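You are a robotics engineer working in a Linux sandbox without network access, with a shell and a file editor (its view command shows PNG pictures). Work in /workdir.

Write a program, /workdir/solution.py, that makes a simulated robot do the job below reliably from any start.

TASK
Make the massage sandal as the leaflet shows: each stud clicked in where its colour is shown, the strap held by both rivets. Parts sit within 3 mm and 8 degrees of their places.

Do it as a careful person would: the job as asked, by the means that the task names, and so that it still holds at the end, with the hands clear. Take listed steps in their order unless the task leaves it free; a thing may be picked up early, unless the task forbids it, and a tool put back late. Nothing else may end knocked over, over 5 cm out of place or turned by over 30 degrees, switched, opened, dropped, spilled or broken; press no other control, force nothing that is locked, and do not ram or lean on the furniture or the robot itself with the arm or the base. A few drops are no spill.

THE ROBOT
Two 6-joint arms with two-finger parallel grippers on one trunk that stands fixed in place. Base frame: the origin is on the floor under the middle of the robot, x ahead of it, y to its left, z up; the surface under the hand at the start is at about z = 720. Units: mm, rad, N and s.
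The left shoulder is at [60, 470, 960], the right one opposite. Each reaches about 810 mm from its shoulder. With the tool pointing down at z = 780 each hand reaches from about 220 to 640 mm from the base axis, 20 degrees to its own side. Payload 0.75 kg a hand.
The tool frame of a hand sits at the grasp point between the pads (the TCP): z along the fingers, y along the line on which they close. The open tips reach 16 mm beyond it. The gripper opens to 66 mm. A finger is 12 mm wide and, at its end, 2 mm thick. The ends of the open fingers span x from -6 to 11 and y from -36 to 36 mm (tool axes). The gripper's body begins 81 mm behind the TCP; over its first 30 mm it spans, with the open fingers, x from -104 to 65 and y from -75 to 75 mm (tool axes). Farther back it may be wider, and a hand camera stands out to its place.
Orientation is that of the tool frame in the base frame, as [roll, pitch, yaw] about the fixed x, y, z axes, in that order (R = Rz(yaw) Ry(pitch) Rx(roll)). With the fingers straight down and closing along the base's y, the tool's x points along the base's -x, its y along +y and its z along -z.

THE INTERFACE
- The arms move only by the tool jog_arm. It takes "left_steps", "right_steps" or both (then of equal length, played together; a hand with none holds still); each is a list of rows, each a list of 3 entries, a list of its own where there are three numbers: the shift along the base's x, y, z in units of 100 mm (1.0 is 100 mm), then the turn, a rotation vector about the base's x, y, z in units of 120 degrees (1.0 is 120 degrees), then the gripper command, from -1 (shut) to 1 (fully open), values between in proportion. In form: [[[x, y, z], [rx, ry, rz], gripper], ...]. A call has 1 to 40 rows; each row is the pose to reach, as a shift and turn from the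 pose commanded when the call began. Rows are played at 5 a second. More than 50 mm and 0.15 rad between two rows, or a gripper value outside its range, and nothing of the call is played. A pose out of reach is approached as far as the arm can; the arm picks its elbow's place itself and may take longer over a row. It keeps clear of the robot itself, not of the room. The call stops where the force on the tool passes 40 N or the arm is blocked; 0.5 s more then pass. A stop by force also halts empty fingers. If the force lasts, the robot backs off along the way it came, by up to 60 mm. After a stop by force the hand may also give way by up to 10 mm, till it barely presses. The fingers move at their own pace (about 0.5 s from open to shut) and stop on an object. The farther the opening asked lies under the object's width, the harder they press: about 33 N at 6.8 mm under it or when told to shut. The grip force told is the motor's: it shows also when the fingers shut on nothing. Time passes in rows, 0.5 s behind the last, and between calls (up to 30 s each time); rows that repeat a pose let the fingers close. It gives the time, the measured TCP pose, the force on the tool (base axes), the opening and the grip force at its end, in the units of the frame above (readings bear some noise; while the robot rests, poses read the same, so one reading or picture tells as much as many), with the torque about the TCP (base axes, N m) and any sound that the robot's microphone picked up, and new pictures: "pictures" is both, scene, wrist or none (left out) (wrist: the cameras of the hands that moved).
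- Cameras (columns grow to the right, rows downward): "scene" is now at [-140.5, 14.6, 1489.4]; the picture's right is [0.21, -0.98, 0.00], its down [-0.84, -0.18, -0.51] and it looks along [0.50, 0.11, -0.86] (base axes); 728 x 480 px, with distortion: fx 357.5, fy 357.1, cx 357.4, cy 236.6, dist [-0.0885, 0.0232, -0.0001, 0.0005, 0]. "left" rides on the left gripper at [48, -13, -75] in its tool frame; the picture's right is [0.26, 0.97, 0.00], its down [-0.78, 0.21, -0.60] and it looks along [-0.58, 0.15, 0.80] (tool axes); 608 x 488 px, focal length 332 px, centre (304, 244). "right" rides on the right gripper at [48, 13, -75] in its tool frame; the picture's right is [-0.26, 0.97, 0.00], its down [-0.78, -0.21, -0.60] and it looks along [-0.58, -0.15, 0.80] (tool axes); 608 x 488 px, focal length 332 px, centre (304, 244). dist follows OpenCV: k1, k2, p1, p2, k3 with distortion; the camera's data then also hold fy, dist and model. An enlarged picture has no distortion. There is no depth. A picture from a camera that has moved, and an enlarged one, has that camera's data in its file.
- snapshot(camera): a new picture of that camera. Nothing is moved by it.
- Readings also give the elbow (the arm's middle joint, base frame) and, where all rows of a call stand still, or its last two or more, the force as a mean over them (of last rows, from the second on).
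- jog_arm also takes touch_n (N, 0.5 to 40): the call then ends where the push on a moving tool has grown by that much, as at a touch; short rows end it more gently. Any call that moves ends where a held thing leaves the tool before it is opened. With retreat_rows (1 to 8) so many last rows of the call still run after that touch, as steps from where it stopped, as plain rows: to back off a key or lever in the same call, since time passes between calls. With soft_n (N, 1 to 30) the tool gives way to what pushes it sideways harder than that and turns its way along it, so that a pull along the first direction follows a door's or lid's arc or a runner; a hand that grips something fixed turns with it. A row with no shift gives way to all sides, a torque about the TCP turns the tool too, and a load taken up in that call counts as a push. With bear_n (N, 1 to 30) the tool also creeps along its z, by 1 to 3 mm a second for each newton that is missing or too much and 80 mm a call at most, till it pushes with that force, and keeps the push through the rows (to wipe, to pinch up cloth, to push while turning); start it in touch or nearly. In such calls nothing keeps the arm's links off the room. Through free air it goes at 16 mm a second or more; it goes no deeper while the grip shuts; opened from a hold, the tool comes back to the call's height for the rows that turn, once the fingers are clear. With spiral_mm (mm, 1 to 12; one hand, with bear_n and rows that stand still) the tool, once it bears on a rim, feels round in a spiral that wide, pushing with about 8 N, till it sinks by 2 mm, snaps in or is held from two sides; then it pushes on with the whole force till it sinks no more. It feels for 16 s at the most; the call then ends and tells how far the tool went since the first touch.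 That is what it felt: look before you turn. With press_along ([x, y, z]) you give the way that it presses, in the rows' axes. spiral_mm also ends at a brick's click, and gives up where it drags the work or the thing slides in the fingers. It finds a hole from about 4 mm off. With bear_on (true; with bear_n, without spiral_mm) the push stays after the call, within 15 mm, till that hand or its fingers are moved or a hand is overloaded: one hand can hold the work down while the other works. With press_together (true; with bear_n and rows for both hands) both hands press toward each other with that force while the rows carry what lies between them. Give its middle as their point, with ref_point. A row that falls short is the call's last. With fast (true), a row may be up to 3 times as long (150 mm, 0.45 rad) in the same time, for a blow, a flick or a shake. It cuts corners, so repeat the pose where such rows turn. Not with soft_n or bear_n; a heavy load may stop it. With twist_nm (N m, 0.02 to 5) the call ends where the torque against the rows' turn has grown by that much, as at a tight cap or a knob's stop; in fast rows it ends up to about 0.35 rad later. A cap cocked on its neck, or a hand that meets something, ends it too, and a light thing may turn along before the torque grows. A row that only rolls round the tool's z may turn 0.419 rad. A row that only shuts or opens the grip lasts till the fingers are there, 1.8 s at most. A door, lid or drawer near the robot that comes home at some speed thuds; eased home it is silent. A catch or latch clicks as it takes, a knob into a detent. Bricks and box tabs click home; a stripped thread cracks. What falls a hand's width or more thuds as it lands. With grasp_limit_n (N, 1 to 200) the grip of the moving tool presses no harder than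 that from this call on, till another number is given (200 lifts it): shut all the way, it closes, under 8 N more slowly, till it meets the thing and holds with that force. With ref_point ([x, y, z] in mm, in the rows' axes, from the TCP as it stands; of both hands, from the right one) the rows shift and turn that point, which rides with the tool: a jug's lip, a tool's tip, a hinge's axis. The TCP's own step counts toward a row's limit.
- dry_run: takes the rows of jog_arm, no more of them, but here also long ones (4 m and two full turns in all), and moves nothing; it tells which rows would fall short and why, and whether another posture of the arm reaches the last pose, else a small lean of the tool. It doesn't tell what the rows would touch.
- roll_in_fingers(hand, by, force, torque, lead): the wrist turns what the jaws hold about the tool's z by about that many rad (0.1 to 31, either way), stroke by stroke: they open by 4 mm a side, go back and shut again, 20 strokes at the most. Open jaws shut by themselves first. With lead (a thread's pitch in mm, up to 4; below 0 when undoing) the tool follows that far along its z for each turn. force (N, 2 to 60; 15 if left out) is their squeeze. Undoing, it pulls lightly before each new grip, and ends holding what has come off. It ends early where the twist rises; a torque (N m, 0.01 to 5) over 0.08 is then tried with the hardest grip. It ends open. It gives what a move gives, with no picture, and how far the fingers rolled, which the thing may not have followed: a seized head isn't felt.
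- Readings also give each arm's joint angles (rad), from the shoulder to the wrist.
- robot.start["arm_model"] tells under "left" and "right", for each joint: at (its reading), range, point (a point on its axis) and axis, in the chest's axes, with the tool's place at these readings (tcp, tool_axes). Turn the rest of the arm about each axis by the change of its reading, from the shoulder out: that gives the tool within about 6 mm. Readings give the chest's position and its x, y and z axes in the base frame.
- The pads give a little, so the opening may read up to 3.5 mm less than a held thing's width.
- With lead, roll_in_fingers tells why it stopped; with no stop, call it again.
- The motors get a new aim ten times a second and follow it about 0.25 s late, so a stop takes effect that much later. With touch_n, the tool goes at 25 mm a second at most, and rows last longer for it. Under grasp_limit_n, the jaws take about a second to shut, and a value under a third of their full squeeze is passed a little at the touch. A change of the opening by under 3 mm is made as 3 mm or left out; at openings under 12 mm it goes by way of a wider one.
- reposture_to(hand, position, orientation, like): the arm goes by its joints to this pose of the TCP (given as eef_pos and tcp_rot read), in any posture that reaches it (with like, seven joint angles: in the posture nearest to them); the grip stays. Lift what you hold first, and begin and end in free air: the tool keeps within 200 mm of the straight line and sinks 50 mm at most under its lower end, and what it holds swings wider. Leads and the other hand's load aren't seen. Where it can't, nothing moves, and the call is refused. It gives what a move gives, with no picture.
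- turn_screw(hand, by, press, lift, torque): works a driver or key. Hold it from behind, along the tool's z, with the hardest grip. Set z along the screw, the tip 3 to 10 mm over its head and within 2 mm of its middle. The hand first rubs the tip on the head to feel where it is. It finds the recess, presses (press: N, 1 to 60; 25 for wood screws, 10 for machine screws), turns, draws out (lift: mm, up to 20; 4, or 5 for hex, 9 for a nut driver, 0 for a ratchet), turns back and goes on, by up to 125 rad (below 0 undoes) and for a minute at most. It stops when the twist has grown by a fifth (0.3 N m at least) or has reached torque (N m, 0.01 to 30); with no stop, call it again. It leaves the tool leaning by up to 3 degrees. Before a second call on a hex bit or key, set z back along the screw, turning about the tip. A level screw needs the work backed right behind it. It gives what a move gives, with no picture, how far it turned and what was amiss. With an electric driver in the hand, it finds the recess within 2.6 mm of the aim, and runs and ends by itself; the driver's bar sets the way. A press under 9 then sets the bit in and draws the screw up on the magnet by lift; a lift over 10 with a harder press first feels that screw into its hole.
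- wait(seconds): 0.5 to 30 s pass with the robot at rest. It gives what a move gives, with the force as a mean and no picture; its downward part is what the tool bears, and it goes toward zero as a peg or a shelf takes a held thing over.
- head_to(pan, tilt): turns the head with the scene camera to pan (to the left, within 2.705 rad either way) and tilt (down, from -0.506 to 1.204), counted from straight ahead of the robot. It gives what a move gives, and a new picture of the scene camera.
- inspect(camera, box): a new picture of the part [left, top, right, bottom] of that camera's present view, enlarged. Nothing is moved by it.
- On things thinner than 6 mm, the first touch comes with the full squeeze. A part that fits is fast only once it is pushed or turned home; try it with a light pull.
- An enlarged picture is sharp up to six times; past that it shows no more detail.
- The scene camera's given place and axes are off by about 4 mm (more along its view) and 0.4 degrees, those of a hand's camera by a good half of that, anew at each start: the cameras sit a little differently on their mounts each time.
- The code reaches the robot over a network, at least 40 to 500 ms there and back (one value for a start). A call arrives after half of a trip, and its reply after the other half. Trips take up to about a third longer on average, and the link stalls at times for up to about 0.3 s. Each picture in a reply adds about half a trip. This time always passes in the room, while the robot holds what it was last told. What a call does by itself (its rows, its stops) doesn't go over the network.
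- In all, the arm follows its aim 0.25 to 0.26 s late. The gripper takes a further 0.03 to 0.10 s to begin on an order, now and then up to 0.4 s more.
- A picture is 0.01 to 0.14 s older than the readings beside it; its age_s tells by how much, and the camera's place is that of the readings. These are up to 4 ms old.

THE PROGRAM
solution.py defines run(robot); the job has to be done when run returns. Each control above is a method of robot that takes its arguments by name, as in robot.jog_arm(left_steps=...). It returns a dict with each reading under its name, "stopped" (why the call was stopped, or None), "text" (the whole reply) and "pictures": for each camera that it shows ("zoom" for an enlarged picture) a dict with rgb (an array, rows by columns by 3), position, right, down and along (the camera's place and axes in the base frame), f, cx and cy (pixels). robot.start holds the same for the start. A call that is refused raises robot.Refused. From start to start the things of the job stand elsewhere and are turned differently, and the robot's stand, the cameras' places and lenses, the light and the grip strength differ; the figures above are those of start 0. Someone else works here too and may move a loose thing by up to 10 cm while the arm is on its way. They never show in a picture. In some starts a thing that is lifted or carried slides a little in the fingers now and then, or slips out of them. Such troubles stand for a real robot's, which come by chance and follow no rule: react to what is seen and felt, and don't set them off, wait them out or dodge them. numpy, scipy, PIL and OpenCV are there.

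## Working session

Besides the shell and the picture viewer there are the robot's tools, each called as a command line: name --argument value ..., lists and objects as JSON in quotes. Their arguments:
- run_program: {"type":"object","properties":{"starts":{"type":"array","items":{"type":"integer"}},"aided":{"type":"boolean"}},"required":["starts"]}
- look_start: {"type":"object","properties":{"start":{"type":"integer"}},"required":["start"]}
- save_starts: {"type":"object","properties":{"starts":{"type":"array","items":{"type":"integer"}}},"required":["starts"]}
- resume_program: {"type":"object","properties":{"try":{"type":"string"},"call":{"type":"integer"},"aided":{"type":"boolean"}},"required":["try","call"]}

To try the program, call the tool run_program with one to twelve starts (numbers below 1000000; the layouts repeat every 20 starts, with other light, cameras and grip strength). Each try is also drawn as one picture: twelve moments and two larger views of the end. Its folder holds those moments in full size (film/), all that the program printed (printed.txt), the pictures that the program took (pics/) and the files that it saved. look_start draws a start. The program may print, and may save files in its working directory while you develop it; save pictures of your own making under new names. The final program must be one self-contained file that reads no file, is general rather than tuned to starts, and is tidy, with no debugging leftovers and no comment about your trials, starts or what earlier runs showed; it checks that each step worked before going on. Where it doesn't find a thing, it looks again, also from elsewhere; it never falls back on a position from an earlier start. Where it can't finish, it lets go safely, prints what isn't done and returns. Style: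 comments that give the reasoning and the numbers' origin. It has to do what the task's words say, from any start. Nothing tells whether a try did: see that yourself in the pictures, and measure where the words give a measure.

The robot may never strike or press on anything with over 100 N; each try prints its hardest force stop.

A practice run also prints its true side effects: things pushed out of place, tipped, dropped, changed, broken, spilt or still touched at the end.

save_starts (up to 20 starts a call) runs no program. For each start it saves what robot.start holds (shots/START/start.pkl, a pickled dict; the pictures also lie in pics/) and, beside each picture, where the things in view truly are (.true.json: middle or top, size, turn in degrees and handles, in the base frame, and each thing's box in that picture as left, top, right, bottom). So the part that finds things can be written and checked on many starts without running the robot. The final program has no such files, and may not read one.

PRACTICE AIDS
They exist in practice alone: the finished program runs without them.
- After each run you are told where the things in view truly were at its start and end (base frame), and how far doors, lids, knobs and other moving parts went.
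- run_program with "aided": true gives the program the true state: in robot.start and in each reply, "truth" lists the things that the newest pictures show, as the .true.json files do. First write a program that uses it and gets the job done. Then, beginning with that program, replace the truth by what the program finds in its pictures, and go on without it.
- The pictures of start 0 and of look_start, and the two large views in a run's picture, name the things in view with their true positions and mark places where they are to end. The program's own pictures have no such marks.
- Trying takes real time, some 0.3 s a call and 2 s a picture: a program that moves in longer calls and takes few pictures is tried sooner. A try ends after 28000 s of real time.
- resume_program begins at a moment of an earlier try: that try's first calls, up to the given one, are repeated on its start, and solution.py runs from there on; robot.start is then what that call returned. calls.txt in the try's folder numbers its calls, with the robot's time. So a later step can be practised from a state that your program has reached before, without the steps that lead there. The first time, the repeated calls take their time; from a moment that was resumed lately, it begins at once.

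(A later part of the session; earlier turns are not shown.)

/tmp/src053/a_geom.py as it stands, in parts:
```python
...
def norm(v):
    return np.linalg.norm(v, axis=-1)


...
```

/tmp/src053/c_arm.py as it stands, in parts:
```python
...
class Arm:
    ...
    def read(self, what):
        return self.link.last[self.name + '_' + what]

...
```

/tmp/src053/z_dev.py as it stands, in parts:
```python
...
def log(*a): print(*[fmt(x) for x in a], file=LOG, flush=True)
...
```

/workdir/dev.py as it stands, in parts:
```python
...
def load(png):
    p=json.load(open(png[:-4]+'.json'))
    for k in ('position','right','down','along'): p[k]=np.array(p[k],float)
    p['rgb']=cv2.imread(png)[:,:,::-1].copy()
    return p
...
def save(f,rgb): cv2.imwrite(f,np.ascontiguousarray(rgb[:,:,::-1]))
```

```bash
cd /workdir && ls shots | wc -l; ls shots/3000 shots/3000/pics; cat shots/3000/pics/000_scene.true.json | head -c 900; echo; cat shots/3000/pics/000_left.json; grep -n "mask(\|\.rgb\|rims(" src/*.py | grep -v "^src/z_"
```

```text
40
shots/3000:
pics
start.pkl

shots/3000/pics:
000_left.json
000_left.png
000_left.true.json
000_right.json
000_right.png
000_right.true.json
000_scene.json
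000_scene.png
000_scene.true.json
{"time_s": 0.0, "things": [{"name": "wooden sandal sole", "centre": [501.0, 1.0, 742.0], "size": [276.0, 108.0, 24.0], "yaw": -9.0, "tilt": 0, "foot_top_z": [730.0, 754.0], "box": [440, 244, 507, 335]}, {"name": "black sandal strap", "centre": [410.0, 233.0, 763.0], "size": [75.0, 91.0, 66.0], "yaw": -158.0, "tilt": 0, "foot_top_z": [730.0, 796.0], "box": [346, 267, 387, 300]}, {"name": "large red massage stud", "centre": [504.0, 251.0, 741.0], "size": [20.0, 20.0, 22.0], "yaw": -87.0, "tilt": 0, "foot_top_z": [730.0, 752.0], "box": [369, 250, 377, 259]}, {"name": "medium yellow massage stud", "centre": [391.0, 359.0, 738.0], "size": [16.0, 16.0, 21.0], "yaw": -119.0, "tilt": 90, "foot_top_z": [730.0, 746.0], "box": [310, 273, 318, 281]}, {"name": "small blue massage stud", "centre": [470.0, -110.0, 746.0], "size": [13.0, 13.0, 20.0], "yaw": -90.0, "tilt": 0, "foot_top_z": [736.0, 756.0]
{"position": [405.4, 341.2, 1081.6], "right": [-0.2527, 0.9675, 0.009], "down": [0.7831, 0.1991, 0.5892], "along": [0.5682, 0.1559, -0.8079], "f": 331.9, "cx": 304.0, "cy": 244.0, "age_s": 0.102}src/b_vision.py:9:        self.rgb = np.asarray(picture['rgb'], np.float32)
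src/b_vision.py:12:        self.size = np.array(self.rgb.shape[1::-1])
src/b_vision.py:41:        return cv2.remap(np.asarray(self.rgb if image is None else image, np.float32), pixels.astype(np.float32),
src/b_vision.py:50:    def mask(self, colour):
src/b_vision.py:57:            logs = np.log(cv2.GaussianBlur(self.rgb, (0, 0), 0.9) + 8)
src/b_vision.py:67:    def rims(self, colour, gap):
src/b_vision.py:70:        mask = cv2.morphologyEx(self.mask(colour).astype(np.uint8), cv2.MORPH_CLOSE,
src/b_vision.py:211:        self.view, self.scale, self.light = view, scale, view.rgb.max(2)
src/b_vision.py:322:        return len(ring) > 0 and self.view.mask('wood')[tuple(ring.T)].mean() > 0.7
src/b_vision.py:327:    return [Blob(view, rim, scale, hidden) for rim in view.rims(colour, 0.8 * scale)
src/b_vision.py:344:    red = cv2.GaussianBlur(view.rgb[..., 0], (0, 0), 0.6)
src/b_vision.py:346:    wood = view.mask('wood')
src/b_vision.py:373:        for rim in view.rims(COLOURS[number], 3):
src/b_vision.py:436:    light = cv2.GaussianBlur(view.rgb[..., :2].mean(2), (0, 0), 0.6) + 10
src/b_vision.py:453:    warmth = np.log((view.rgb[..., 0] + 10) / (view.rgb[..., 2] + 10))
src/c_arm.py:389:        light = np.log(cv2.GaussianBlur(view.rgb.mean(2), (0, 0), 0.7) + 25)
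src/d_world.py:211:        score, place, yaw = Chart.best_fit(Chart.of(view, view.mask('wood'), RACK), pattern,
src/d_world.py:236:        wood = view.mask('wood').astype(np.uint8)
src/d_world.py:359:    return np.clip((0.85 - cv2.GaussianBlur(view.rgb.max(2), (0, 0), 0.8) / grey) / 0.3, 0, 1)
```

```bash
cd /workdir && cat lib.py | head -30; cat > t_cast.py <<'E'
import glob, cv2, numpy as np, re, os, sys
D={}
for d in glob.glob('shots/*')+sorted(glob.glob('runs/*')):
    s=int(re.findall(r'\d+$',d)[0])
    if s not in D and all(os.path.exists(d+'/pics/000_%s.png'%c) for c in ('scene','left','right')): D[s]=d
def ab(im):
    l=np.log(cv2.GaussianBlur(im.astype(np.float32),(0,0),0.9)+8); return np.dstack([l[...,0]-l[...,1],l[...,2]-l[...,1]])
def grey(im):
    x=ab(im)[im.min(2)>45]; m=np.zeros(2)
    for r in (.35,.2,.12,.12):
        near=x[np.linalg.norm(x-m,axis=1)<r]; m=np.median(near,0)
    return m,len(near)/im[...,0].size, np.median(im[im.min(2)>45])
rows=[]
for s,d in sorted(D.items()):
    r=[s]
    for c in ('scene','left','right'):
        im=cv2.imread(d+'/pics/000_%s.png'%c)[...,::-1]; m,n,l=grey(im); r+=[*m,n,l]
    rows.append(r)
R=np.array(rows); np.save('/tmp/cast.npy',R)
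np.set_printoptions(precision=2,suppress=True,linewidth=200)
print(len(R)); print('mean',R.mean(0)[1:]); print('sd',R.std(0)[1:]); print('min',R.min(0)[1:]); print('max',R.max(0)[1:])
print(np.corrcoef(R[:,[1,2,5,6,9,10]].T))
for k in (1,2,5,6,9,10):
    o=np.argsort(R[:,k]); print(k,[(int(R[i,0]),round(R[i,k],2)) for i in (*o[:3],*o[-3:])])
print(R[R[:,0]==2015])
E
python3 t_cast.py 2>&1 | sed 's/np.float64//g'
```

```text
import glob, json
from PIL import Image
exec(''.join(open(f).read() for f in sorted(glob.glob('/workdir/src/[a-m]_*.py'))))
import os
os.makedirs('/tmp/o',exist_ok=True)
exec(open('/workdir/src/z_dev.py').read().replace("'log.txt'","'/tmp/o/log.txt'").replace("'joints.txt'","'/tmp/o/joints.txt'").replace("'d%03d_","'/tmp/o/d%03d_"))
def mkview(rgb,f,centre,origin,axes):
    return View(dict(rgb=rgb,f=f,cx=centre[0]+.5,cy=centre[1]+.5,position=origin,right=axes[:,0],down=axes[:,1],along=axes[:,2]))
def loadpic(f):
    d=json.load(open(f.replace('.png','.json'))); d['rgb']=np.array(Image.open(f).convert('RGB')); return d
def load(f): return View(loadpic(f))
122
mean [ -0.03   0.01   0.73 101.25  -0.03   0.02   0.53 133.19  -0.04   0.01   0.57 113.2 ]
sd [ 0.03  0.04  0.06 13.18  0.03  0.03  0.03 13.62  0.03  0.04  0.02 13.74]
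min [ -0.15  -0.08   0.47  76.    -0.14  -0.07   0.44 105.    -0.1   -0.11   0.5   81.  ]
max [  0.07   0.08   0.83 133.     0.04   0.11   0.6  170.     0.04   0.1    0.64 153.  ]
[[ 1.   -0.65  0.54 -0.39  0.39 -0.26]
 [-0.65  1.   -0.52  0.76 -0.41  0.7 ]
 [ 0.54 -0.52  1.   -0.73  0.51 -0.46]
 [-0.39  0.76 -0.73  1.   -0.44  0.75]
 [ 0.39 -0.41  0.51 -0.44  1.   -0.67]
 [-0.26  0.7  -0.46  0.75 -0.67  1.  ]]
1 [(2015, (-0.15)), (2018, (-0.11)), (54, (-0.1)), (1002, (0.05)), (42, (0.05)), (21, (0.07))]
2 [(107, (-0.08)), (18, (-0.07)), (40, (-0.06)), (108, (0.08)), (54, (0.08)), (55, (0.08))]
5 [(3002, (-0.14)), (108, (-0.13)), (3008, (-0.13)), (44, (0.03)), (3016, (0.04)), (1012, (0.04))]
6 [(2015, (-0.07)), (2014, (-0.06)), (49, (-0.06)), (54, (0.09)), (55, (0.09)), (3008, (0.11))]
9 [(1018, (-0.1)), (20, (-0.09)), (3008, (-0.09)), (13, (0.03)), (1001, (0.04)), (3018, (0.04))]
10 [(2015, (-0.11)), (1001, (-0.08)), (3018, (-0.08)), (3000, (0.09)), (29, (0.09)), (3015, (0.1))]
[[2015.     -0.15    0.02    0.77  107.      0.02   -0.07    0.55  105.      0.02   -0.11    0.57  101.  ]]
```

```bash
cd /workdir && sed -n 1,75p src/c_arm.py; sed -n 336,509p src/b_vision.py | grep -v '#DEV'; sed -n 372,419p src/c_arm.py
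```

```text
# ---------------------------------------------------------------- the arm
# Link lengths and joint ranges are those of robot.start['arm_model']. The left arm
# mirrors the right one. Joints: waist, shoulder, elbow, forearm roll, wrist, hand roll.
UPPER_ARM, FOREARM, HAND, CRANK = 305.9, 300.0, 199.8, 0.1974
# The ranges less a margin for sag. The wrist stays bent one way, because near
# straight the two rolls line up and the arm cannot follow a pose.
LOWEST = np.array([-2.9, -1.7, 0.55, -2.85, 0.38, -2.9])
HIGHEST = np.array([2.9, 1.17, 3.0, 2.85, 2.1, 2.9])
# A joint yields to a load with this stiffness (N m per rad). This, its sag and its
# friction show in how the readings differ from the command.
STIFFNESS = np.array([500.0, 130.0, 1600.0, 55.0, 100.0, 20.0])
TIP = np.array([2.8, 0.0, 16.0])        # middle of the fingers' ends in the tool frame
TIP_HALF = 4.6                          # half of their width there
FULL_OPENING = 66.0
STILL = (np.zeros(3), np.zeros(3))      # a row that holds the pose


def sag(q):
    """How far the arm's own weight turns each joint off its aim (rad): lever over stiffness."""
    s, c = np.sin(q[1] + q[2]), np.cos(q[1] + q[2])
    return np.array([0, 0.025 * np.sin(q[1] + CRANK) + 0.008 * s, 0.007 * s, -0.008 * s * np.sin(q[3]) * np.sin(q[4]),
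                     0.008 * (c * np.sin(q[4]) + s * np.cos(q[3]) * np.cos(q[4])), 0])


def friction_band(q):
    """By how much a joint's aim has to lead before it follows (rad). The shoulder's grows with its load."""
    return np.array([0.0018, 0.010 + 0.36 * abs(sag(q)[1]), 0.0058, 0.001, 0.001, 0.001])


def finger_section(z):
    """A finger is a wedge: its least x, greatest x and thickness at this z of the tool frame."""
    share = min((16 - z) / 61, 1.15)
    return -1.8 - 22.2 * share, 7.4 + 19.6 * share, 2 + 26 * share


def finger_hull(side, opening):
    """Its inner face recedes by a tenth of the distance from the tip."""
    return np.concatenate([box((low, high), side * (opening / 2 + np.array([0.1 * (16 - z), thick])), (z,))
                           for z in (16, -45) for low, high, thick in [finger_section(z)]])


@functools.lru_cache(None)
def hand_points(side, opening):
    """Points on the hand's lower surface in the tool frame, and their distance from the tips."""
    points = []
    for z in (16.5, 13, 9, 5, 0, -5, -11, -17, -25, -35, -45, -58, -70):
        low, high, thick = finger_section(z)
        ys = opening / 2 + np.linspace(0, thick, int(thick / 10) + 2)
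        points.append(box(np.linspace(low, high, int((high - low) / 12) + 2), np.r_[ys, -ys], (z,)))
    points += [box(np.linspace(-20, 27, 4), np.linspace(-75, 75, 11), (-81,)),              # the rail
               box((35, 50, 65), np.linspace(-18, 18, 4) - 13 * side, (-81, -95, -110)),    # the camera
               box((-104, -85, -65, -45), (-21, -7, 7, 21), (-94,)),                        # its counterpart
               box((-113,), (-21, -7, 7, 21), (-120,))]
    points = np.concatenate(points)
    return points, norm((points - TIP)[:, ::2])


# The robot keeps this clear of itself: the hand with open fingers, and the wrist.
HAND_HULL = np.r_[hand_points(0, FULL_OPENING)[0], box((-38, 38), (-28, 28), range(-205, -120, 20))]


class Link:
    """The robot and its newest reply."""

    def __init__(self, robot):
        self.robot, self.last, self.clicks = robot, dict(robot.start), 0

    def call(self, control, **arguments):
        CALLS[0] += 1  #DEV
        try:
            reply = getattr(self.robot, control)(**arguments)
        except self.robot.Refused as refusal:
            raise Failed('%s was refused: %s' % (control, refusal)) from None


# ---------------------------------------------------------------- marks on the sole
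COLOURS = ('dark', 'red', 'yellow', 'blue')


def find_holes(view, widest):
    """Dark spots with wood all round: column, row and half length in pixels."""
    red = cv2.GaussianBlur(view.rgb[..., 0], (0, 0), 0.6)
    lit = cv2.morphologyEx(red, cv2.MORPH_CLOSE, np.ones((widest, widest), np.uint8))
    wood = view.mask('wood')
    count, labels, stats, _ = cv2.connectedComponentsWithStats((red < 0.55 * lit).astype(np.uint8))
    for k in range(1, count):
        x, y, w, h, area = stats[k]
        if area < 6 or area > widest ** 2 or min(x, y) < 4 or np.any([x + w, y + h] > view.size - 4):
            continue
        part = np.s_[y - 4:y + h + 4, x - 4:x + w + 4]
        core = (labels[part] == k).astype(np.uint8)
        near = cv2.dilate(core, np.ones((5, 5))) > 0
        ring = (cv2.dilate(core, np.ones((9, 9))) > 0) & ~near
        if wood[part][ring].mean() < 0.85:
            continue
        light, dark = 0.85 * np.median(red[part][ring]), 1.25 * np.median(red[part][core > 0])
        weight = (np.clip((light - red[part]) / max(light - dark, 5), 0, 1) * near).ravel()
        pixels = np.mgrid[part][::-1].reshape(2, -1)
        if weight.sum() < 5:
            continue
        short, long = 2 * np.sqrt(np.abs(np.linalg.eigvalsh(np.cov(pixels, aweights=weight, bias=True))))
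        if weight.sum() > 0.75 * np.pi * short * long or short < 2:       # an ellipse is full
            yield (*np.average(pixels, 1, weight), long)


def find_spots(view, widest, hidden=()):
    """Holes and whole stud heads: column, row, radius and colour's number, largest first."""
    spots = [(*spot, 0) for spot in find_holes(view, widest)]
    covers = [Hull(view, points) for points in hidden]
    for number in (1, 2, 3):
        for rim in view.rims(COLOURS[number], 3):
            m = cv2.moments(rim)
            if (m['m00'] > max(50, 0.88 * cv2.contourArea(cv2.convexHull(rim))) and view.inside(rim, 2).all()
                    and all((cover.outside(rim) < 0).mean() < 0.15 for cover in covers)):
                spots.append((m['m10'] / m['m00'], m['m01'] / m['m00'], np.sqrt(m['m00'] / np.pi) + 0.5, number))
    return np.array(sorted(spots, key=lambda s: -s[2])).reshape(-1, 4)


def match_spots(view, spots, marks, pose, pivot, spread):
    """The pose of a pattern of marks (rows of place, radius, colour's number), from a rough one.

    Each way to pair the largest spots with marks is followed up as a Kalman filter
    would, and the one that explains most spots wins. Returns the pose and the marks seen."""
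    spread = np.asarray(spread, float)

    def predict(x):
        position, axes = shifted(pose, pivot, x)
        points = position + marks[:, :3] @ axes.T
        return np.c_[view.project(points), marks[:, 3] * view.scale(points)]

    def linear(x):
        y = predict(x)
        return y, np.stack([(predict(x + d) - y) / 0.002 for d in np.diag(spread * 0.002)], -1)

    # A head is no ball, so its patch tells its middle and size less well than a hole's does.
    noise = 0.5 + spots[:, 2:3] * np.where(spots[:, 3:] > 0, [0.08, 0.08, 0.14], [0.05, 0.05, 0.12])

    def update(x, pairs):
        s, m = np.array(pairs).T
        for _ in range(3):
            y, jacobian = linear(x)
            j = (jacobian[m] / noise[s, :, None]).reshape(-1, 6)
            r = ((spots[s, :3] - y[m]) / noise[s]).ravel()
            covariance = np.linalg.inv(j.T @ j + np.eye(6))
            step = covariance @ (j.T @ r - x / spread)
            x = x + step * spread
            if norm(step) < 0.05:
                break
        return x, covariance, y + jacobian @ step, jacobian, norm(r - j @ step) ** 2 + norm(x / spread) ** 2

    def distances(k, covariance, y, jacobian):
        s = jacobian @ covariance @ jacobian.transpose(0, 2, 1) + np.diag(noise[k] ** 2)
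        d = np.einsum('hi,hij,hj->h', spots[k, :3] - y, np.linalg.pinv(s), spots[k, :3] - y)
        return np.where((marks[:, 4] == spots[k, 3]) & view.inside(y[:, :2], -400), d, np.inf)

    tracks = [(0.0, [], (np.zeros(6), np.eye(6), *linear(np.zeros(6)), 0.0))]
    for k in range(min(len(spots), 28)):
        grown = list(tracks)
        for _, pairs, state in tracks:
            d = distances(k, *state[1:4])
            for m in np.argsort(d)[:3]:
                if d[m] < 16 and m not in [p[1] for p in pairs]:
                    new = update(state[0], pairs + [(k, m)])
                    grown.append((new[4] - 12 * (len(pairs) + 1), pairs + [(k, m)], new))
        grown.sort(key=lambda t: t[0])
        tracks = [t for t in grown[:8] if t[0] < grown[0][0] + 30]
    _, pairs, state = tracks[0]
    return shifted(pose, pivot, state[0]), [m for _, m in pairs]


# ---------------------------------------------------------------- the strap's stitches
def ridges(view, scale):
    """A mask of bright lines that are under 2 mm wide and stand out from the camera's grain."""
    light = cv2.GaussianBlur(view.rgb[..., :2].mean(2), (0, 0), 0.6) + 10
    kernel = cv2.getStructuringElement(cv2.MORPH_ELLIPSE, (2 * int(1.1 * scale) + 3,) * 2)
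    ridge = np.log(light / cv2.morphologyEx(light, cv2.MORPH_OPEN, kernel))
    grain = cv2.medianBlur(np.uint8(np.minimum(ridge, 1) * 255), 31) / 255
    return ((ridge > np.maximum(0.2, 3.5 * grain)) & (ridge > 0.62 * cv2.dilate(ridge, kernel))).astype(np.uint8)


def facing(view, pose):
    """Which stitches face the camera."""
    sight = (view.origin - pose[0]) @ pose[1] - STITCHES
    outward = np.cross(np.gradient(STITCHES, axis=1), (1, 0, -SLOPE))
    return ((sight * outward).sum(2) > 0.3 * norm(sight) * norm(outward)).ravel()


def find_stitches(view, scale):
    """The middles of small ridges that are warmer in colour than what is round them."""
    _, labels, stats, middles = cv2.connectedComponentsWithStats(ridges(view, scale))
    warmth = np.log((view.rgb[..., 0] + 10) / (view.rgb[..., 2] + 10))
    warm = np.bincount(labels.ravel(), (warmth - cv2.GaussianBlur(warmth, (0, 0), 1.5 * scale)).ravel()) > 0
    return middles[warm & (stats[:, 4] > 0.2 * scale ** 2) & (stats[:, 4] < 11 * scale ** 2)]


def match_stitches(view, pose, spread, hidden):
    """The strap's pose from a rough one, and by how much the stitches found outweigh those missed.

    It first lays the seams over the stitches. A fit that is some stitches off along
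    the seams looks nearly as good, so these are all tried."""
    spread, pivot = np.asarray(spread, float), pose[0] + pose[1] @ STRAP_MIDDLE
    scale, covers = view.scale(pivot), [Hull(view, points) for points in hidden]
    spots, marks = find_stitches(view, scale), STITCHES.reshape(-1, 3)
    along = np.gradient(STITCHES, axis=1).reshape(-1, 3)
    if len(spots) < 8:
        return pose, 0

    def project(x, points=marks):
        position, axes = shifted(pose, pivot, x)
        return view.project(position + points @ axes.T)

    def distances(x):
        """From each spot to each stitch that should show, in mm; and these stitches' numbers."""
        pixels = project(x)
        clear = facing(view, shifted(pose, pivot, x)) & view.inside(pixels, 4)
        for cover in covers:
            clear &= cover.outside(pixels) > 2 * scale
        return norm(spots[:, None] - pixels[clear]) / scale, np.flatnonzero(clear)

    def fit(x, reach, slide=None):
        d, numbers = distances(x)
        near = d.min(1, initial=np.inf) < reach
        if near.sum() < 8:
            return x
        found, numbers = spots[near], numbers[d.argmin(1)[near]]
        if slide is None:
            across = (project(x, marks + along) - project(x))[numbers, ::-1] * [1, -1]
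            across /= norm(across)[:, None] * reach * scale / 4
            return solve(lambda x: ((project(x)[numbers] - found) * across).sum(1), x, spread, 4)[0]
        numbers = numbers // 40 * 40 + np.clip(numbers % 40 + slide, 0, 39)
        return solve(lambda x: (project(x)[numbers] - found).ravel() / (0.12 * scale), x, spread, 6)[0]

    def score(x):
        misses = distances(x)[0].min(0)
        return (1.5 * np.exp(-0.5 * (misses / 0.3) ** 2) - 0.5).sum()

    # Every pair of a spot and a stitch votes for a shift of the picture.
    votes = (spots[:, None] - project(np.zeros(6))[distances(np.zeros(6))[1]]).reshape(-1, 2) / scale
    reach = int(3.5 * spread[:3].max())
    tally = np.histogram2d(*votes.T, 2 * reach + 1, [(-reach - 0.5, reach + 0.5)] * 2)[0]
    shift = np.array(np.unravel_index(cv2.GaussianBlur(tally, (0, 0), 1.5).argmax(), tally.shape)) - reach
    x = np.r_[view.axes[:, :2] @ shift @ pose[1], 0, 0, 0]
    for reach in (6, 4, 2.5, 2):
        x = fit(x, reach)
    x = max((fit(fit(fit(x, 2, slide), 1.2, 0), 0.7, 0) for slide in range(-4, 5)), key=score)
    return shifted(pose, pivot, x), score(x)

    def held(self):
        """The pose of what it holds."""
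        return self.place_of(self.load[0]), self.pose()[1] @ self.load[1]

    def set_held(self, pose):
        position, axes = self.pose()
        self.load = axes.T @ (pose[0] - position), axes.T @ pose[1]

    def calibrate(self):
        """Finds how the camera sits on its mount from three edges of each open fingertip."""
        view = self.lens = View(self.link.call('snapshot', camera=self.name)['pictures'][self.name], *self.reading())
        y = self.read('grip_width') / 2
        edges = np.array([[(x, s * (y + d), z) for x, d, z in edge] for s in (-1, 1) for edge in (
            ((7.37, 3.76, 15.92), (9.77, 9.16, 3.92)), ((-1.83, 0, 15.92), (7.37, 0, 15.92)),
            ((-1.83, 0, 15.92), (-7.38, 1.65, 0.92)))])
        inside = np.array([(TIP[0], s * (y + 2), 5) for s in (-1, 1) for _ in range(3)])
        light = np.log(cv2.GaussianBlur(view.rgb.mean(2), (0, 0), 0.7) + 25)

        def lines(shift):
            ends = view.project(edges - shift)
            outward = (ends[:, 1] - ends[:, 0])[:, ::-1] * [1, -1]
            outward *= np.sign((outward * (ends.mean(1) - view.project(inside - shift))).sum(1))[:, None]
            return ends, outward / norm(outward)[:, None]

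        shift = np.zeros(3)
        for reach in (22, 12, 6, 3):
            ends, outward = lines(shift)
            along = ends[:, :1] + (ends[:, 1:] - ends[:, :1]) * np.linspace(0.15, 0.9, 10)[:, None]
            steps = np.arange(-reach, reach, 0.25)
            pixels = along[:, :, None] + outward[:, None, None] * steps[:, None]
            rise = np.gradient(view.sample(pixels.reshape(60, -1, 2), light), axis=1)
            rise = cv2.blur(rise, (5, 1)).reshape(6, 10, -1)
            found = along + outward[:, None] * steps[rise.argmax(2)][..., None]
            clear = rise.max(2) > 0.015
            if clear.sum() < 30:
                return False

            def residuals(x):
                ends, outward = lines(x)
                return ((found - ends[:, :1]) * outward[:, None]).sum(2)[clear] / 0.4

            shift, r = solve(residuals, shift, np.full(3, 2.5))
        log('calibrate', self.name, shift, (np.abs(r) < 2).sum())  #DEV
        if (np.abs(r) < 2).sum() < 42:
            return False
        self.mount = shift
        return True
```

```bash
cd /workdir && cat > t_cast2.py <<'E'
import glob, cv2, numpy as np, sys, json
exec(open('t_cast.py').read().split('rows=[]')[0].split("def ab")[0].split('D={}')[0]+"def ab"+open('t_cast.py').read().split('rows=[]')[0].split("def ab")[1])
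np.set_printoptions(precision=2,suppress=True,linewidth=200)
for d in sys.argv[1:]:
    out=[]
    for f in sorted(glob.glob('runs/%s/pics/*.png'%d), key=lambda f:int(f.split('/')[-1].split('_')[0])):
        j=json.load(open(f[:-3]+'json'))
        if j['position'][2]>1400 and j['f']<700:
            m,n,l=grey(cv2.imread(f)[...,::-1]); out.append('%s %.2f %.2f %d'%(f.split('/')[-1][:-4],*m,l))
    print(d,out[:14])
    for c in ('left','right'):
        out=[]
        for f in sorted(glob.glob('runs/%s/pics/*_%s.png'%(d,c)), key=lambda f:int(f.split('/')[-1].split('_')[0]))[:12]:
            m,n,l=grey(cv2.imread(f)[...,::-1]); out.append('%s %.2f %.2f %d'%(f.split('/')[-1][:3],*m,l))
        print('  ',c,out)
E
python3 t_cast2.py 054_start2015 054_start2018 053_start108
```

```text
054_start2015 ['000_scene -0.15 0.02 107', '007_scene -0.15 0.01 119', '008_zoom -0.16 0.04 109', '009_zoom -0.16 0.04 109', '010_scene -0.15 0.01 124', '011_zoom -0.16 0.04 107', '012_zoom -0.16 0.04 107', '013_scene -0.15 0.01 114', '014_zoom -0.16 0.04 108', '015_zoom -0.16 0.04 108', '016_scene -0.15 0.01 119', '017_zoom -0.16 0.04 109', '018_zoom -0.16 0.04 109', '019_scene -0.15 0.01 124']
   left ['000 0.02 -0.07 105', '003 0.03 -0.08 121']
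   right ['000 0.02 -0.11 101', '006 0.03 -0.11 108']
054_start2018 ['000_scene -0.11 0.05 92', '006_scene -0.11 0.03 120', '007_zoom -0.11 0.05 109', '052_zoom -0.11 0.05 104', '105_zoom -0.11 0.05 104', '140_zoom -0.11 0.05 105', '168_zoom -0.11 0.05 104', '198_zoom -0.11 0.05 105', '224_zoom -0.11 0.05 105', '286_zoom -0.11 0.05 105', '334_zoom -0.11 0.05 105', '360_zoom -0.11 0.05 105', '403_zoom -0.11 0.05 105', '431_zoom -0.11 0.05 105']
   left ['000 -0.10 0.05 135', '002 -0.10 0.04 115', '249 -0.10 0.04 130', '253 -0.10 0.04 101', '257 -0.10 0.04 101', '265 -0.10 0.04 102', '268 -0.10 0.04 101', '272 -0.10 0.04 97', '312 -0.11 0.05 92', '316 -0.11 0.05 87', '320 -0.11 0.05 84', '383 -0.11 0.04 95']
   right ['000 -0.07 0.03 105', '005 -0.06 0.02 104', '082 -0.06 0.02 129', '086 -0.06 0.02 122', '090 -0.06 0.02 110', '598 -0.07 0.02 99', '601 -0.07 0.03 95', '605 -0.07 0.03 96', '638 -0.08 0.03 89', '641 -0.07 0.03 94', '646 -0.07 0.03 98']
053_start108 ['000_scene -0.10 0.08 89', '014_scene -0.10 0.06 142', '015_zoom -0.10 0.08 126', '096_zoom -0.10 0.08 126', '126_zoom -0.10 0.08 125', '169_zoom -0.10 0.08 126', '195_zoom -0.10 0.08 126', '221_zoom -0.10 0.08 126', '266_zoom -0.10 0.08 126', '292_zoom -0.10 0.08 126', '348_zoom -0.10 0.08 126', '374_zoom -0.10 0.08 126', '416_zoom -0.10 0.08 126', '472_zoom -0.10 0.08 126']
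   left ['000 -0.13 0.08 157', '003 -0.13 0.06 141', '246 -0.13 0.07 132', '250 -0.13 0.07 124', '254 0.10 -0.26 128', '316 -0.13 0.05 110', '319 -0.12 0.04 114', '324 -0.12 0.04 103', '330 -0.12 0.04 105', '334 -0.13 0.05 103', '338 -0.12 0.04 100', '437 -0.15 0.08 125']
   right ['000 -0.07 0.05 115', '006 -0.07 0.05 99', '008 -0.07 0.05 122', '010 -0.07 0.05 121', '073 -0.06 0.05 127', '076 -0.07 0.06 121', '081 -0.08 0.06 117', '089 -0.08 0.06 117', '397 -0.06 0.03 125', '400 -0.05 0.02 121', '404 -0.05 0.02 114', '677 -0.06 0.03 143']
```

```bash
cd /workdir && sed -n 62,100p src/c_arm.py; grep -n "'pictures'\]\|pictures=" src/*.py | cut -c1-190; grep -n "TINTS" -A4 src/a_kit.py; sed -n 350,362p src/d_world.py
```

```text
class Link:
    """The robot and its newest reply."""

    def __init__(self, robot):
        self.robot, self.last, self.clicks = robot, dict(robot.start), 0

    def call(self, control, **arguments):
        CALLS[0] += 1  #DEV
        try:
            reply = getattr(self.robot, control)(**arguments)
        except self.robot.Refused as refusal:
            raise Failed('%s was refused: %s' % (control, refusal)) from None
        # A picture of an earlier moment must not pass for a new one.
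        self.last = {**self.last, 'pictures': {}, 'stopped': None, **reply}
        # A part snaps as it clicks in, and pops if it comes out again.
        self.clicks += sum(line.count('snap') - line.count('pop') for line in reply['text'].splitlines() if 'heard' in line)
        if 'heard' in reply['text']: log('    HEARD', [l for l in reply['text'].splitlines() if 'heard' in l])  #DEV
        return reply


class Arm:
    """One arm: its kinematics, its camera, and moves that allow for joint friction.

    The readings are off by millimetres and degrees. Whenever the hand camera sees a
    thing of known pose, offset and twist are set so that poses agree with that thing."""

    def __init__(self, link, name):
        self.link, self.name = link, name
        self.side = 1 if name == 'left' else -1
        self.shoulder = np.array(link.last['arm_model'][name]['point'][1]) + link.last['chest position']
        self.opening = FULL_OPENING
        self.lead = np.zeros(6)         # where in its friction band each joint is
        self.mount = np.zeros(3)        # how far the camera sits off its given place
        self.offset, self.twist, self.offsets = np.zeros(3), np.eye(3), [np.zeros(3)]
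        self.lens = None                # a view in the tool frame, to aim enlarged pictures by
        self.kind = self.load = None    # what it holds, and that thing's pose in the tool frame
        self.width = 0.0                # the opening that the grip settled at
src/c_arm.py:170:    def jog(self, rows, pictures='none', **options):
src/c_arm.py:175:        stopped = self.link.call('jog_arm', pictures=pictures, **{self.name + '_steps': steps}, **options)['stopped']
src/c_arm.py:203:                               **(options if k + 41 >= len(poses) else dict(options, pictures='none')))
src/c_arm.py:354:        pictures = self.link.last['pictures']
src/c_arm.py:356:            pictures = self.link.call('snapshot', camera=self.name)['pictures']
src/c_arm.py:363:        return self.view(self.link.call('inspect', camera=self.name, box=part)['pictures']['zoom'])
src/c_arm.py:383:        view = self.lens = View(self.link.call('snapshot', camera=self.name)['pictures'][self.name], *self.reading())
src/d_world.py:183:            self.pan, self.wide = pan, View(self.link.call('head_to', pan=pan, tilt=0.8)['pictures']['scene'])
src/d_world.py:187:        return View(reply['pictures']['zoom'], -self.nearer)
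36:TINTS = {'red': (1.0, -1.4, 0.4), 'yellow': (-0.9, 2.0, -1.1), 'brass': (-0.9, 2.0, -1.1),
37-         'blue': (-0.6, 0.0, 0.6), 'dark': (-0.5, -0.3, 0.0)}
38-
39-
40-class Piece:
        loose = [part for doubt, part in sorted(loose, key=lambda p: p[0]) if doubt < 0.62]
        self.filled, self.parts = filled, []
        for kinds in (('red',), ('blue',), ('yellow', 'brass')):
            self.parts += [part for part in loose if part.kind in kinds][:sum(len(self.open_holes(k)) for k in kinds)]
        log('parts', [(p.kind[:2], *p.middle.astype(int).tolist()) for p in self.parts], 'filled', self.filled)  #DEV


def darkness(view, grey):
    """From 0 to 1: how much darker than the board's grey each place is. The strap is half as bright."""
    return np.clip((0.85 - cv2.GaussianBlur(view.rgb.max(2), (0, 0), 0.8) / grey) / 0.3, 0, 1)


def search_strap(view, dark, middle, known, toppled):
```

save_starts --starts '[3019,3020,3021,3022,3023,3024,3025,3026,3027,3028,3029,3030,3031,3032,3033,3034,3035,3036,3037,3038]'

```text
shots/3019: start.pkl, pics/000_scene.true.json, pics/000_right.true.json, pics/000_left.true.json
shots/3020: start.pkl, pics/000_scene.true.json, pics/000_right.true.json, pics/000_left.true.json
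shots/3021: start.pkl, pics/000_scene.true.json, pics/000_right.true.json, pics/000_left.true.json
shots/3022: start.pkl, pics/000_scene.true.json, pics/000_right.true.json, pics/000_left.true.json
shots/3023: start.pkl, pics/000_scene.true.json, pics/000_right.true.json, pics/000_left.true.json
shots/3024: start.pkl, pics/000_scene.true.json, pics/000_right.true.json, pics/000_left.true.json
shots/3025: start.pkl, pics/000_scene.true.json, pics/000_right.true.json, pics/000_left.true.json
shots/3026: start.pkl, pics/000_scene.true.json, pics/000_right.true.json, pics/000_left.true.json
shots/3027: start.pkl, pics/000_scene.true.json, pics/000_right.true.json, pics/000_left.true.json
shots/3028: start.pkl, pics/000_scene.true.json, pics/000_right.true.json, pics/000_left.true.json
shots/3029: start.pkl, pics/000_scene.true.json, pics/000_right.true.json, pics/000_left.true.json
shots/3030: start.pkl, pics/000_scene.true.json, pics/000_right.true.json, pics/000_left.true.json
shots/3031: start.pkl, pics/000_scene.true.json, pics/000_right.true.json, pics/000_left.true.json
shots/3032: start.pkl, pics/000_scene.true.json, pics/000_right.true.json, pics/000_left.true.json
shots/3033: start.pkl, pics/000_scene.true.json, pics/000_right.true.json, pics/000_left.true.json
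shots/3034: start.pkl, pics/000_scene.true.json, pics/000_right.true.json, pics/000_left.true.json
shots/3035: start.pkl, pics/000_scene.true.json, pics/000_right.true.json, pics/000_left.true.json
shots/3036: start.pkl, pics/000_scene.true.json, pics/000_right.true.json, pics/000_left.true.json
shots/3037: start.pkl, pics/000_scene.true.json, pics/000_right.true.json, pics/000_left.true.json
shots/3038: start.pkl, pics/000_scene.true.json, pics/000_right.true.json, pics/000_left.true.json
```

save_starts --starts '[3039,3040,3041,3042,3043,3044,3045,3046,3047,3048,3049,3050,3051,3052,3053,3054,3055,3056,3057,3058]'

```text
shots/3039: start.pkl, pics/000_scene.true.json, pics/000_right.true.json, pics/000_left.true.json
shots/3040: start.pkl, pics/000_scene.true.json, pics/000_right.true.json, pics/000_left.true.json
shots/3041: start.pkl, pics/000_scene.true.json, pics/000_right.true.json, pics/000_left.true.json
shots/3042: start.pkl, pics/000_scene.true.json, pics/000_right.true.json, pics/000_left.true.json
shots/3043: start.pkl, pics/000_scene.true.json, pics/000_right.true.json, pics/000_left.true.json
shots/3044: start.pkl, pics/000_scene.true.json, pics/000_right.true.json, pics/000_left.true.json
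shots/3045: start.pkl, pics/000_scene.true.json, pics/000_right.true.json, pics/000_left.true.json
shots/3046: start.pkl, pics/000_scene.true.json, pics/000_right.true.json, pics/000_left.true.json
shots/3047: start.pkl, pics/000_scene.true.json, pics/000_right.true.json, pics/000_left.true.json
shots/3048: start.pkl, pics/000_scene.true.json, pics/000_right.true.json, pics/000_left.true.json
shots/3049: start.pkl, pics/000_scene.true.json, pics/000_right.true.json, pics/000_left.true.json
shots/3050: start.pkl, pics/000_scene.true.json, pics/000_right.true.json, pics/000_left.true.json
shots/3051: start.pkl, pics/000_scene.true.json, pics/000_right.true.json, pics/000_left.true.json
shots/3052: start.pkl, pics/000_scene.true.json, pics/000_right.true.json, pics/000_left.true.json
shots/3053: start.pkl, pics/000_scene.true.json, pics/000_right.true.json, pics/000_left.true.json
shots/3054: start.pkl, pics/000_scene.true.json, pics/000_right.true.json, pics/000_left.true.json
shots/3055: start.pkl, pics/000_scene.true.json, pics/000_right.true.json, pics/000_left.true.json
shots/3056: start.pkl, pics/000_scene.true.json, pics/000_right.true.json, pics/000_left.true.json
shots/3057: start.pkl, pics/000_scene.true.json, pics/000_right.true.json, pics/000_left.true.json
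shots/3058: start.pkl, pics/000_scene.true.json, pics/000_right.true.json, pics/000_left.true.json
```

save_starts --starts '[3059,3060,3061,3062,3063,3064,3065,3066,3067,3068,3069,3070,3071,3072,3073,3074,3075,3076,3077,3078]'

```text
shots/3059: start.pkl, pics/000_scene.true.json, pics/000_right.true.json, pics/000_left.true.json
shots/3060: start.pkl, pics/000_scene.true.json, pics/000_right.true.json, pics/000_left.true.json
shots/3061: start.pkl, pics/000_scene.true.json, pics/000_right.true.json, pics/000_left.true.json
shots/3062: start.pkl, pics/000_scene.true.json, pics/000_right.true.json, pics/000_left.true.json
shots/3063: start.pkl, pics/000_scene.true.json, pics/000_right.true.json, pics/000_left.true.json
shots/3064: start.pkl, pics/000_scene.true.json, pics/000_right.true.json, pics/000_left.true.json
shots/3065: start.pkl, pics/000_scene.true.json, pics/000_right.true.json, pics/000_left.true.json
shots/3066: start.pkl, pics/000_scene.true.json, pics/000_right.true.json, pics/000_left.true.json
shots/3067: start.pkl, pics/000_scene.true.json, pics/000_right.true.json, pics/000_left.true.json
shots/3068: start.pkl, pics/000_scene.true.json, pics/000_right.true.json, pics/000_left.true.json
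shots/3069: start.pkl, pics/000_scene.true.json, pics/000_right.true.json, pics/000_left.true.json
shots/3070: start.pkl, pics/000_scene.true.json, pics/000_right.true.json, pics/000_left.true.json
shots/3071: start.pkl, pics/000_scene.true.json, pics/000_right.true.json, pics/000_left.true.json
shots/3072: start.pkl, pics/000_scene.true.json, pics/000_right.true.json, pics/000_left.true.json
shots/3073: start.pkl, pics/000_scene.true.json, pics/000_right.true.json, pics/000_left.true.json
shots/3074: start.pkl, pics/000_scene.true.json, pics/000_right.true.json, pics/000_left.true.json
shots/3075: start.pkl, pics/000_scene.true.json, pics/000_right.true.json, pics/000_left.true.json
shots/3076: start.pkl, pics/000_scene.true.json, pics/000_right.true.json, pics/000_left.true.json
shots/3077: start.pkl, pics/000_scene.true.json, pics/000_right.true.json, pics/000_left.true.json
shots/3078: start.pkl, pics/000_scene.true.json, pics/000_right.true.json, pics/000_left.true.json
```

save_starts --starts '[3079,3080,3081,3082,3083,3084,3085,3086,3087,3088,3089,3090,3091,3092,3093,3094,3095,3096,3097,3098]'

```text
shots/3079: start.pkl, pics/000_scene.true.json, pics/000_right.true.json, pics/000_left.true.json
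shots/3080: start.pkl, pics/000_scene.true.json, pics/000_right.true.json, pics/000_left.true.json
shots/3081: start.pkl, pics/000_scene.true.json, pics/000_right.true.json, pics/000_left.true.json
shots/3082: start.pkl, pics/000_scene.true.json, pics/000_right.true.json, pics/000_left.true.json
shots/3083: start.pkl, pics/000_scene.true.json, pics/000_right.true.json, pics/000_left.true.json
shots/3084: start.pkl, pics/000_scene.true.json, pics/000_right.true.json, pics/000_left.true.json
shots/3085: start.pkl, pics/000_scene.true.json, pics/000_right.true.json, pics/000_left.true.json
shots/3086: start.pkl, pics/000_scene.true.json, pics/000_right.true.json, pics/000_left.true.json
shots/3087: start.pkl, pics/000_scene.true.json, pics/000_right.true.json, pics/000_left.true.json
shots/3088: start.pkl, pics/000_scene.true.json, pics/000_right.true.json, pics/000_left.true.json
shots/3089: start.pkl, pics/000_scene.true.json, pics/000_right.true.json, pics/000_left.true.json
shots/3090: start.pkl, pics/000_scene.true.json, pics/000_right.true.json, pics/000_left.true.json
shots/3091: start.pkl, pics/000_scene.true.json, pics/000_right.true.json, pics/000_left.true.json
shots/3092: start.pkl, pics/000_scene.true.json, pics/000_right.true.json, pics/000_left.true.json
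shots/3093: start.pkl, pics/000_scene.true.json, pics/000_right.true.json, pics/000_left.true.json
shots/3094: start.pkl, pics/000_scene.true.json, pics/000_right.true.json, pics/000_left.true.json
shots/3095: start.pkl, pics/000_scene.true.json, pics/000_right.true.json, pics/000_left.true.json
shots/3096: start.pkl, pics/000_scene.true.json, pics/000_right.true.json, pics/000_left.true.json
shots/3097: start.pkl, pics/000_scene.true.json, pics/000_right.true.json, pics/000_left.true.json
shots/3098: start.pkl, pics/000_scene.true.json, pics/000_right.true.json, pics/000_left.true.json
```

save_starts --starts '[3099,3100,3101,3102,3103,3104,3105,3106,3107,3108,3109,3110,3111,3112,3113,3114,3115,3116,3117,3118]'

```text
shots/3099: start.pkl, pics/000_scene.true.json, pics/000_right.true.json, pics/000_left.true.json
shots/3100: start.pkl, pics/000_scene.true.json, pics/000_right.true.json, pics/000_left.true.json
shots/3101: start.pkl, pics/000_scene.true.json, pics/000_right.true.json, pics/000_left.true.json
shots/3102: start.pkl, pics/000_scene.true.json, pics/000_right.true.json, pics/000_left.true.json
shots/3103: start.pkl, pics/000_scene.true.json, pics/000_right.true.json, pics/000_left.true.json
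shots/3104: start.pkl, pics/000_scene.true.json, pics/000_right.true.json, pics/000_left.true.json
shots/3105: start.pkl, pics/000_scene.true.json, pics/000_right.true.json, pics/000_left.true.json
shots/3106: start.pkl, pics/000_scene.true.json, pics/000_right.true.json, pics/000_left.true.json
shots/3107: start.pkl, pics/000_scene.true.json, pics/000_right.true.json, pics/000_left.true.json
shots/3108: start.pkl, pics/000_scene.true.json, pics/000_right.true.json, pics/000_left.true.json
shots/3109: start.pkl, pics/000_scene.true.json, pics/000_right.true.json, pics/000_left.true.json
shots/3110: start.pkl, pics/000_scene.true.json, pics/000_right.true.json, pics/000_left.true.json
shots/3111: start.pkl, pics/000_scene.true.json, pics/000_right.true.json, pics/000_left.true.json
shots/3112: start.pkl, pics/000_scene.true.json, pics/000_right.true.json, pics/000_left.true.json
shots/3113: start.pkl, pics/000_scene.true.json, pics/000_right.true.json, pics/000_left.true.json
shots/3114: start.pkl, pics/000_scene.true.json, pics/000_right.true.json, pics/000_left.true.json
shots/3115: start.pkl, pics/000_scene.true.json, pics/000_right.true.json, pics/000_left.true.json
shots/3116: start.pkl, pics/000_scene.true.json, pics/000_right.true.json, pics/000_left.true.json
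shots/3117: start.pkl, pics/000_scene.true.json, pics/000_right.true.json, pics/000_left.true.json
shots/3118: start.pkl, pics/000_scene.true.json, pics/000_right.true.json, pics/000_left.true.json
```

save_starts --starts '[3119,3120,3121,3122,3123,3124,3125,3126,3127,3128,3129,3130,3131,3132,3133,3134,3135,3136,3137,3138]'

```text
shots/3119: start.pkl, pics/000_scene.true.json, pics/000_right.true.json, pics/000_left.true.json
shots/3120: start.pkl, pics/000_scene.true.json, pics/000_right.true.json, pics/000_left.true.json
shots/3121: start.pkl, pics/000_scene.true.json, pics/000_right.true.json, pics/000_left.true.json
shots/3122: start.pkl, pics/000_scene.true.json, pics/000_right.true.json, pics/000_left.true.json
shots/3123: start.pkl, pics/000_scene.true.json, pics/000_right.true.json, pics/000_left.true.json
shots/3124: start.pkl, pics/000_scene.true.json, pics/000_right.true.json, pics/000_left.true.json
shots/3125: start.pkl, pics/000_scene.true.json, pics/000_right.true.json, pics/000_left.true.json
shots/3126: start.pkl, pics/000_scene.true.json, pics/000_right.true.json, pics/000_left.true.json
shots/3127: start.pkl, pics/000_scene.true.json, pics/000_right.true.json, pics/000_left.true.json
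shots/3128: start.pkl, pics/000_scene.true.json, pics/000_right.true.json, pics/000_left.true.json
shots/3129: start.pkl, pics/000_scene.true.json, pics/000_right.true.json, pics/000_left.true.json
shots/3130: start.pkl, pics/000_scene.true.json, pics/000_right.true.json, pics/000_left.true.json
shots/3131: start.pkl, pics/000_scene.true.json, pics/000_right.true.json, pics/000_left.true.json
shots/3132: start.pkl, pics/000_scene.true.json, pics/000_right.true.json, pics/000_left.true.json
shots/3133: start.pkl, pics/000_scene.true.json, pics/000_right.true.json, pics/000_left.true.json
shots/3134: start.pkl, pics/000_scene.true.json, pics/000_right.true.json, pics/000_left.true.json
shots/3135: start.pkl, pics/000_scene.true.json, pics/000_right.true.json, pics/000_left.true.json
shots/3136: start.pkl, pics/000_scene.true.json, pics/000_right.true.json, pics/000_left.true.json
shots/3137: start.pkl, pics/000_scene.true.json, pics/000_right.true.json, pics/000_left.true.json
shots/3138: start.pkl, pics/000_scene.true.json, pics/000_right.true.json, pics/000_left.true.json
```

save_starts --starts '[3139,3140,3141,3142,3143,3144,3145,3146,3147,3148,3149,3150,3151,3152,3153,3154,3155,3156,3157,3158]'

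```text
shots/3139: start.pkl, pics/000_scene.true.json, pics/000_right.true.json, pics/000_left.true.json
shots/3140: start.pkl, pics/000_scene.true.json, pics/000_right.true.json, pics/000_left.true.json
shots/3141: start.pkl, pics/000_scene.true.json, pics/000_right.true.json, pics/000_left.true.json
shots/3142: start.pkl, pics/000_scene.true.json, pics/000_right.true.json, pics/000_left.true.json
shots/3143: start.pkl, pics/000_scene.true.json, pics/000_right.true.json, pics/000_left.true.json
shots/3144: start.pkl, pics/000_scene.true.json, pics/000_right.true.json, pics/000_left.true.json
shots/3145: start.pkl, pics/000_scene.true.json, pics/000_right.true.json, pics/000_left.true.json
shots/3146: start.pkl, pics/000_scene.true.json, pics/000_right.true.json, pics/000_left.true.json
shots/3147: start.pkl, pics/000_scene.true.json, pics/000_right.true.json, pics/000_left.true.json
shots/3148: start.pkl, pics/000_scene.true.json, pics/000_right.true.json, pics/000_left.true.json
shots/3149: start.pkl, pics/000_scene.true.json, pics/000_right.true.json, pics/000_left.true.json
shots/3150: start.pkl, pics/000_scene.true.json, pics/000_right.true.json, pics/000_left.true.json
shots/3151: start.pkl, pics/000_scene.true.json, pics/000_right.true.json, pics/000_left.true.json
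shots/3152: start.pkl, pics/000_scene.true.json, pics/000_right.true.json, pics/000_left.true.json
shots/3153: start.pkl, pics/000_scene.true.json, pics/000_right.true.json, pics/000_left.true.json
shots/3154: start.pkl, pics/000_scene.true.json, pics/000_right.true.json, pics/000_left.true.json
shots/3155: start.pkl, pics/000_scene.true.json, pics/000_right.true.json, pics/000_left.true.json
shots/3156: start.pkl, pics/000_scene.true.json, pics/000_right.true.json, pics/000_left.true.json
shots/3157: start.pkl, pics/000_scene.true.json, pics/000_right.true.json, pics/000_left.true.json
shots/3158: start.pkl, pics/000_scene.true.json, pics/000_right.true.json, pics/000_left.true.json
```

save_starts --starts '[3159,3160,3161,3162,3163,3164,3165,3166,3167,3168,3169,3170,3171,3172,3173,3174,3175,3176,3177,3178]'

```text
shots/3159: start.pkl, pics/000_scene.true.json, pics/000_right.true.json, pics/000_left.true.json
shots/3160: start.pkl, pics/000_scene.true.json, pics/000_right.true.json, pics/000_left.true.json
shots/3161: start.pkl, pics/000_scene.true.json, pics/000_right.true.json, pics/000_left.true.json
shots/3162: start.pkl, pics/000_scene.true.json, pics/000_right.true.json, pics/000_left.true.json
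shots/3163: start.pkl, pics/000_scene.true.json, pics/000_right.true.json, pics/000_left.true.json
shots/3164: start.pkl, pics/000_scene.true.json, pics/000_right.true.json, pics/000_left.true.json
shots/3165: start.pkl, pics/000_scene.true.json, pics/000_right.true.json, pics/000_left.true.json
shots/3166: start.pkl, pics/000_scene.true.json, pics/000_right.true.json, pics/000_left.true.json
shots/3167: start.pkl, pics/000_scene.true.json, pics/000_right.true.json, pics/000_left.true.json
shots/3168: start.pkl, pics/000_scene.true.json, pics/000_right.true.json, pics/000_left.true.json
shots/3169: start.pkl, pics/000_scene.true.json, pics/000_right.true.json, pics/000_left.true.json
shots/3170: start.pkl, pics/000_scene.true.json, pics/000_right.true.json, pics/000_left.true.json
shots/3171: start.pkl, pics/000_scene.true.json, pics/000_right.true.json, pics/000_left.true.json
shots/3172: start.pkl, pics/000_scene.true.json, pics/000_right.true.json, pics/000_left.true.json
shots/3173: start.pkl, pics/000_scene.true.json, pics/000_right.true.json, pics/000_left.true.json
shots/3174: start.pkl, pics/000_scene.true.json, pics/000_right.true.json, pics/000_left.true.json
shots/3175: start.pkl, pics/000_scene.true.json, pics/000_right.true.json, pics/000_left.true.json
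shots/3176: start.pkl, pics/000_scene.true.json, pics/000_right.true.json, pics/000_left.true.json
shots/3177: start.pkl, pics/000_scene.true.json, pics/000_right.true.json, pics/000_left.true.json
shots/3178: start.pkl, pics/000_scene.true.json, pics/000_right.true.json, pics/000_left.true.json
```

save_starts --starts '[3179,3180,3181,3182,3183,3184,3185,3186,3187,3188,3189,3190,3191,3192,3193,3194,3195,3196,3197,3198]'

```text
shots/3179: start.pkl, pics/000_scene.true.json, pics/000_right.true.json, pics/000_left.true.json
shots/3180: start.pkl, pics/000_scene.true.json, pics/000_right.true.json, pics/000_left.true.json
shots/3181: start.pkl, pics/000_scene.true.json, pics/000_right.true.json, pics/000_left.true.json
shots/3182: start.pkl, pics/000_scene.true.json, pics/000_right.true.json, pics/000_left.true.json
shots/3183: start.pkl, pics/000_scene.true.json, pics/000_right.true.json, pics/000_left.true.json
shots/3184: start.pkl, pics/000_scene.true.json, pics/000_right.true.json, pics/000_left.true.json
shots/3185: start.pkl, pics/000_scene.true.json, pics/000_right.true.json, pics/000_left.true.json
shots/3186: start.pkl, pics/000_scene.true.json, pics/000_right.true.json, pics/000_left.true.json
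shots/3187: start.pkl, pics/000_scene.true.json, pics/000_right.true.json, pics/000_left.true.json
shots/3188: start.pkl, pics/000_scene.true.json, pics/000_right.true.json, pics/000_left.true.json
shots/3189: start.pkl, pics/000_scene.true.json, pics/000_right.true.json, pics/000_left.true.json
shots/3190: start.pkl, pics/000_scene.true.json, pics/000_right.true.json, pics/000_left.true.json
shots/3191: start.pkl, pics/000_scene.true.json, pics/000_right.true.json, pics/000_left.true.json
shots/3192: start.pkl, pics/000_scene.true.json, pics/000_right.true.json, pics/000_left.true.json
shots/3193: start.pkl, pics/000_scene.true.json, pics/000_right.true.json, pics/000_left.true.json
shots/3194: start.pkl, pics/000_scene.true.json, pics/000_right.true.json, pics/000_left.true.json
shots/3195: start.pkl, pics/000_scene.true.json, pics/000_right.true.json, pics/000_left.true.json
shots/3196: start.pkl, pics/000_scene.true.json, pics/000_right.true.json, pics/000_left.true.json
shots/3197: start.pkl, pics/000_scene.true.json, pics/000_right.true.json, pics/000_left.true.json
shots/3198: start.pkl, pics/000_scene.true.json, pics/000_right.true.json, pics/000_left.true.json
```

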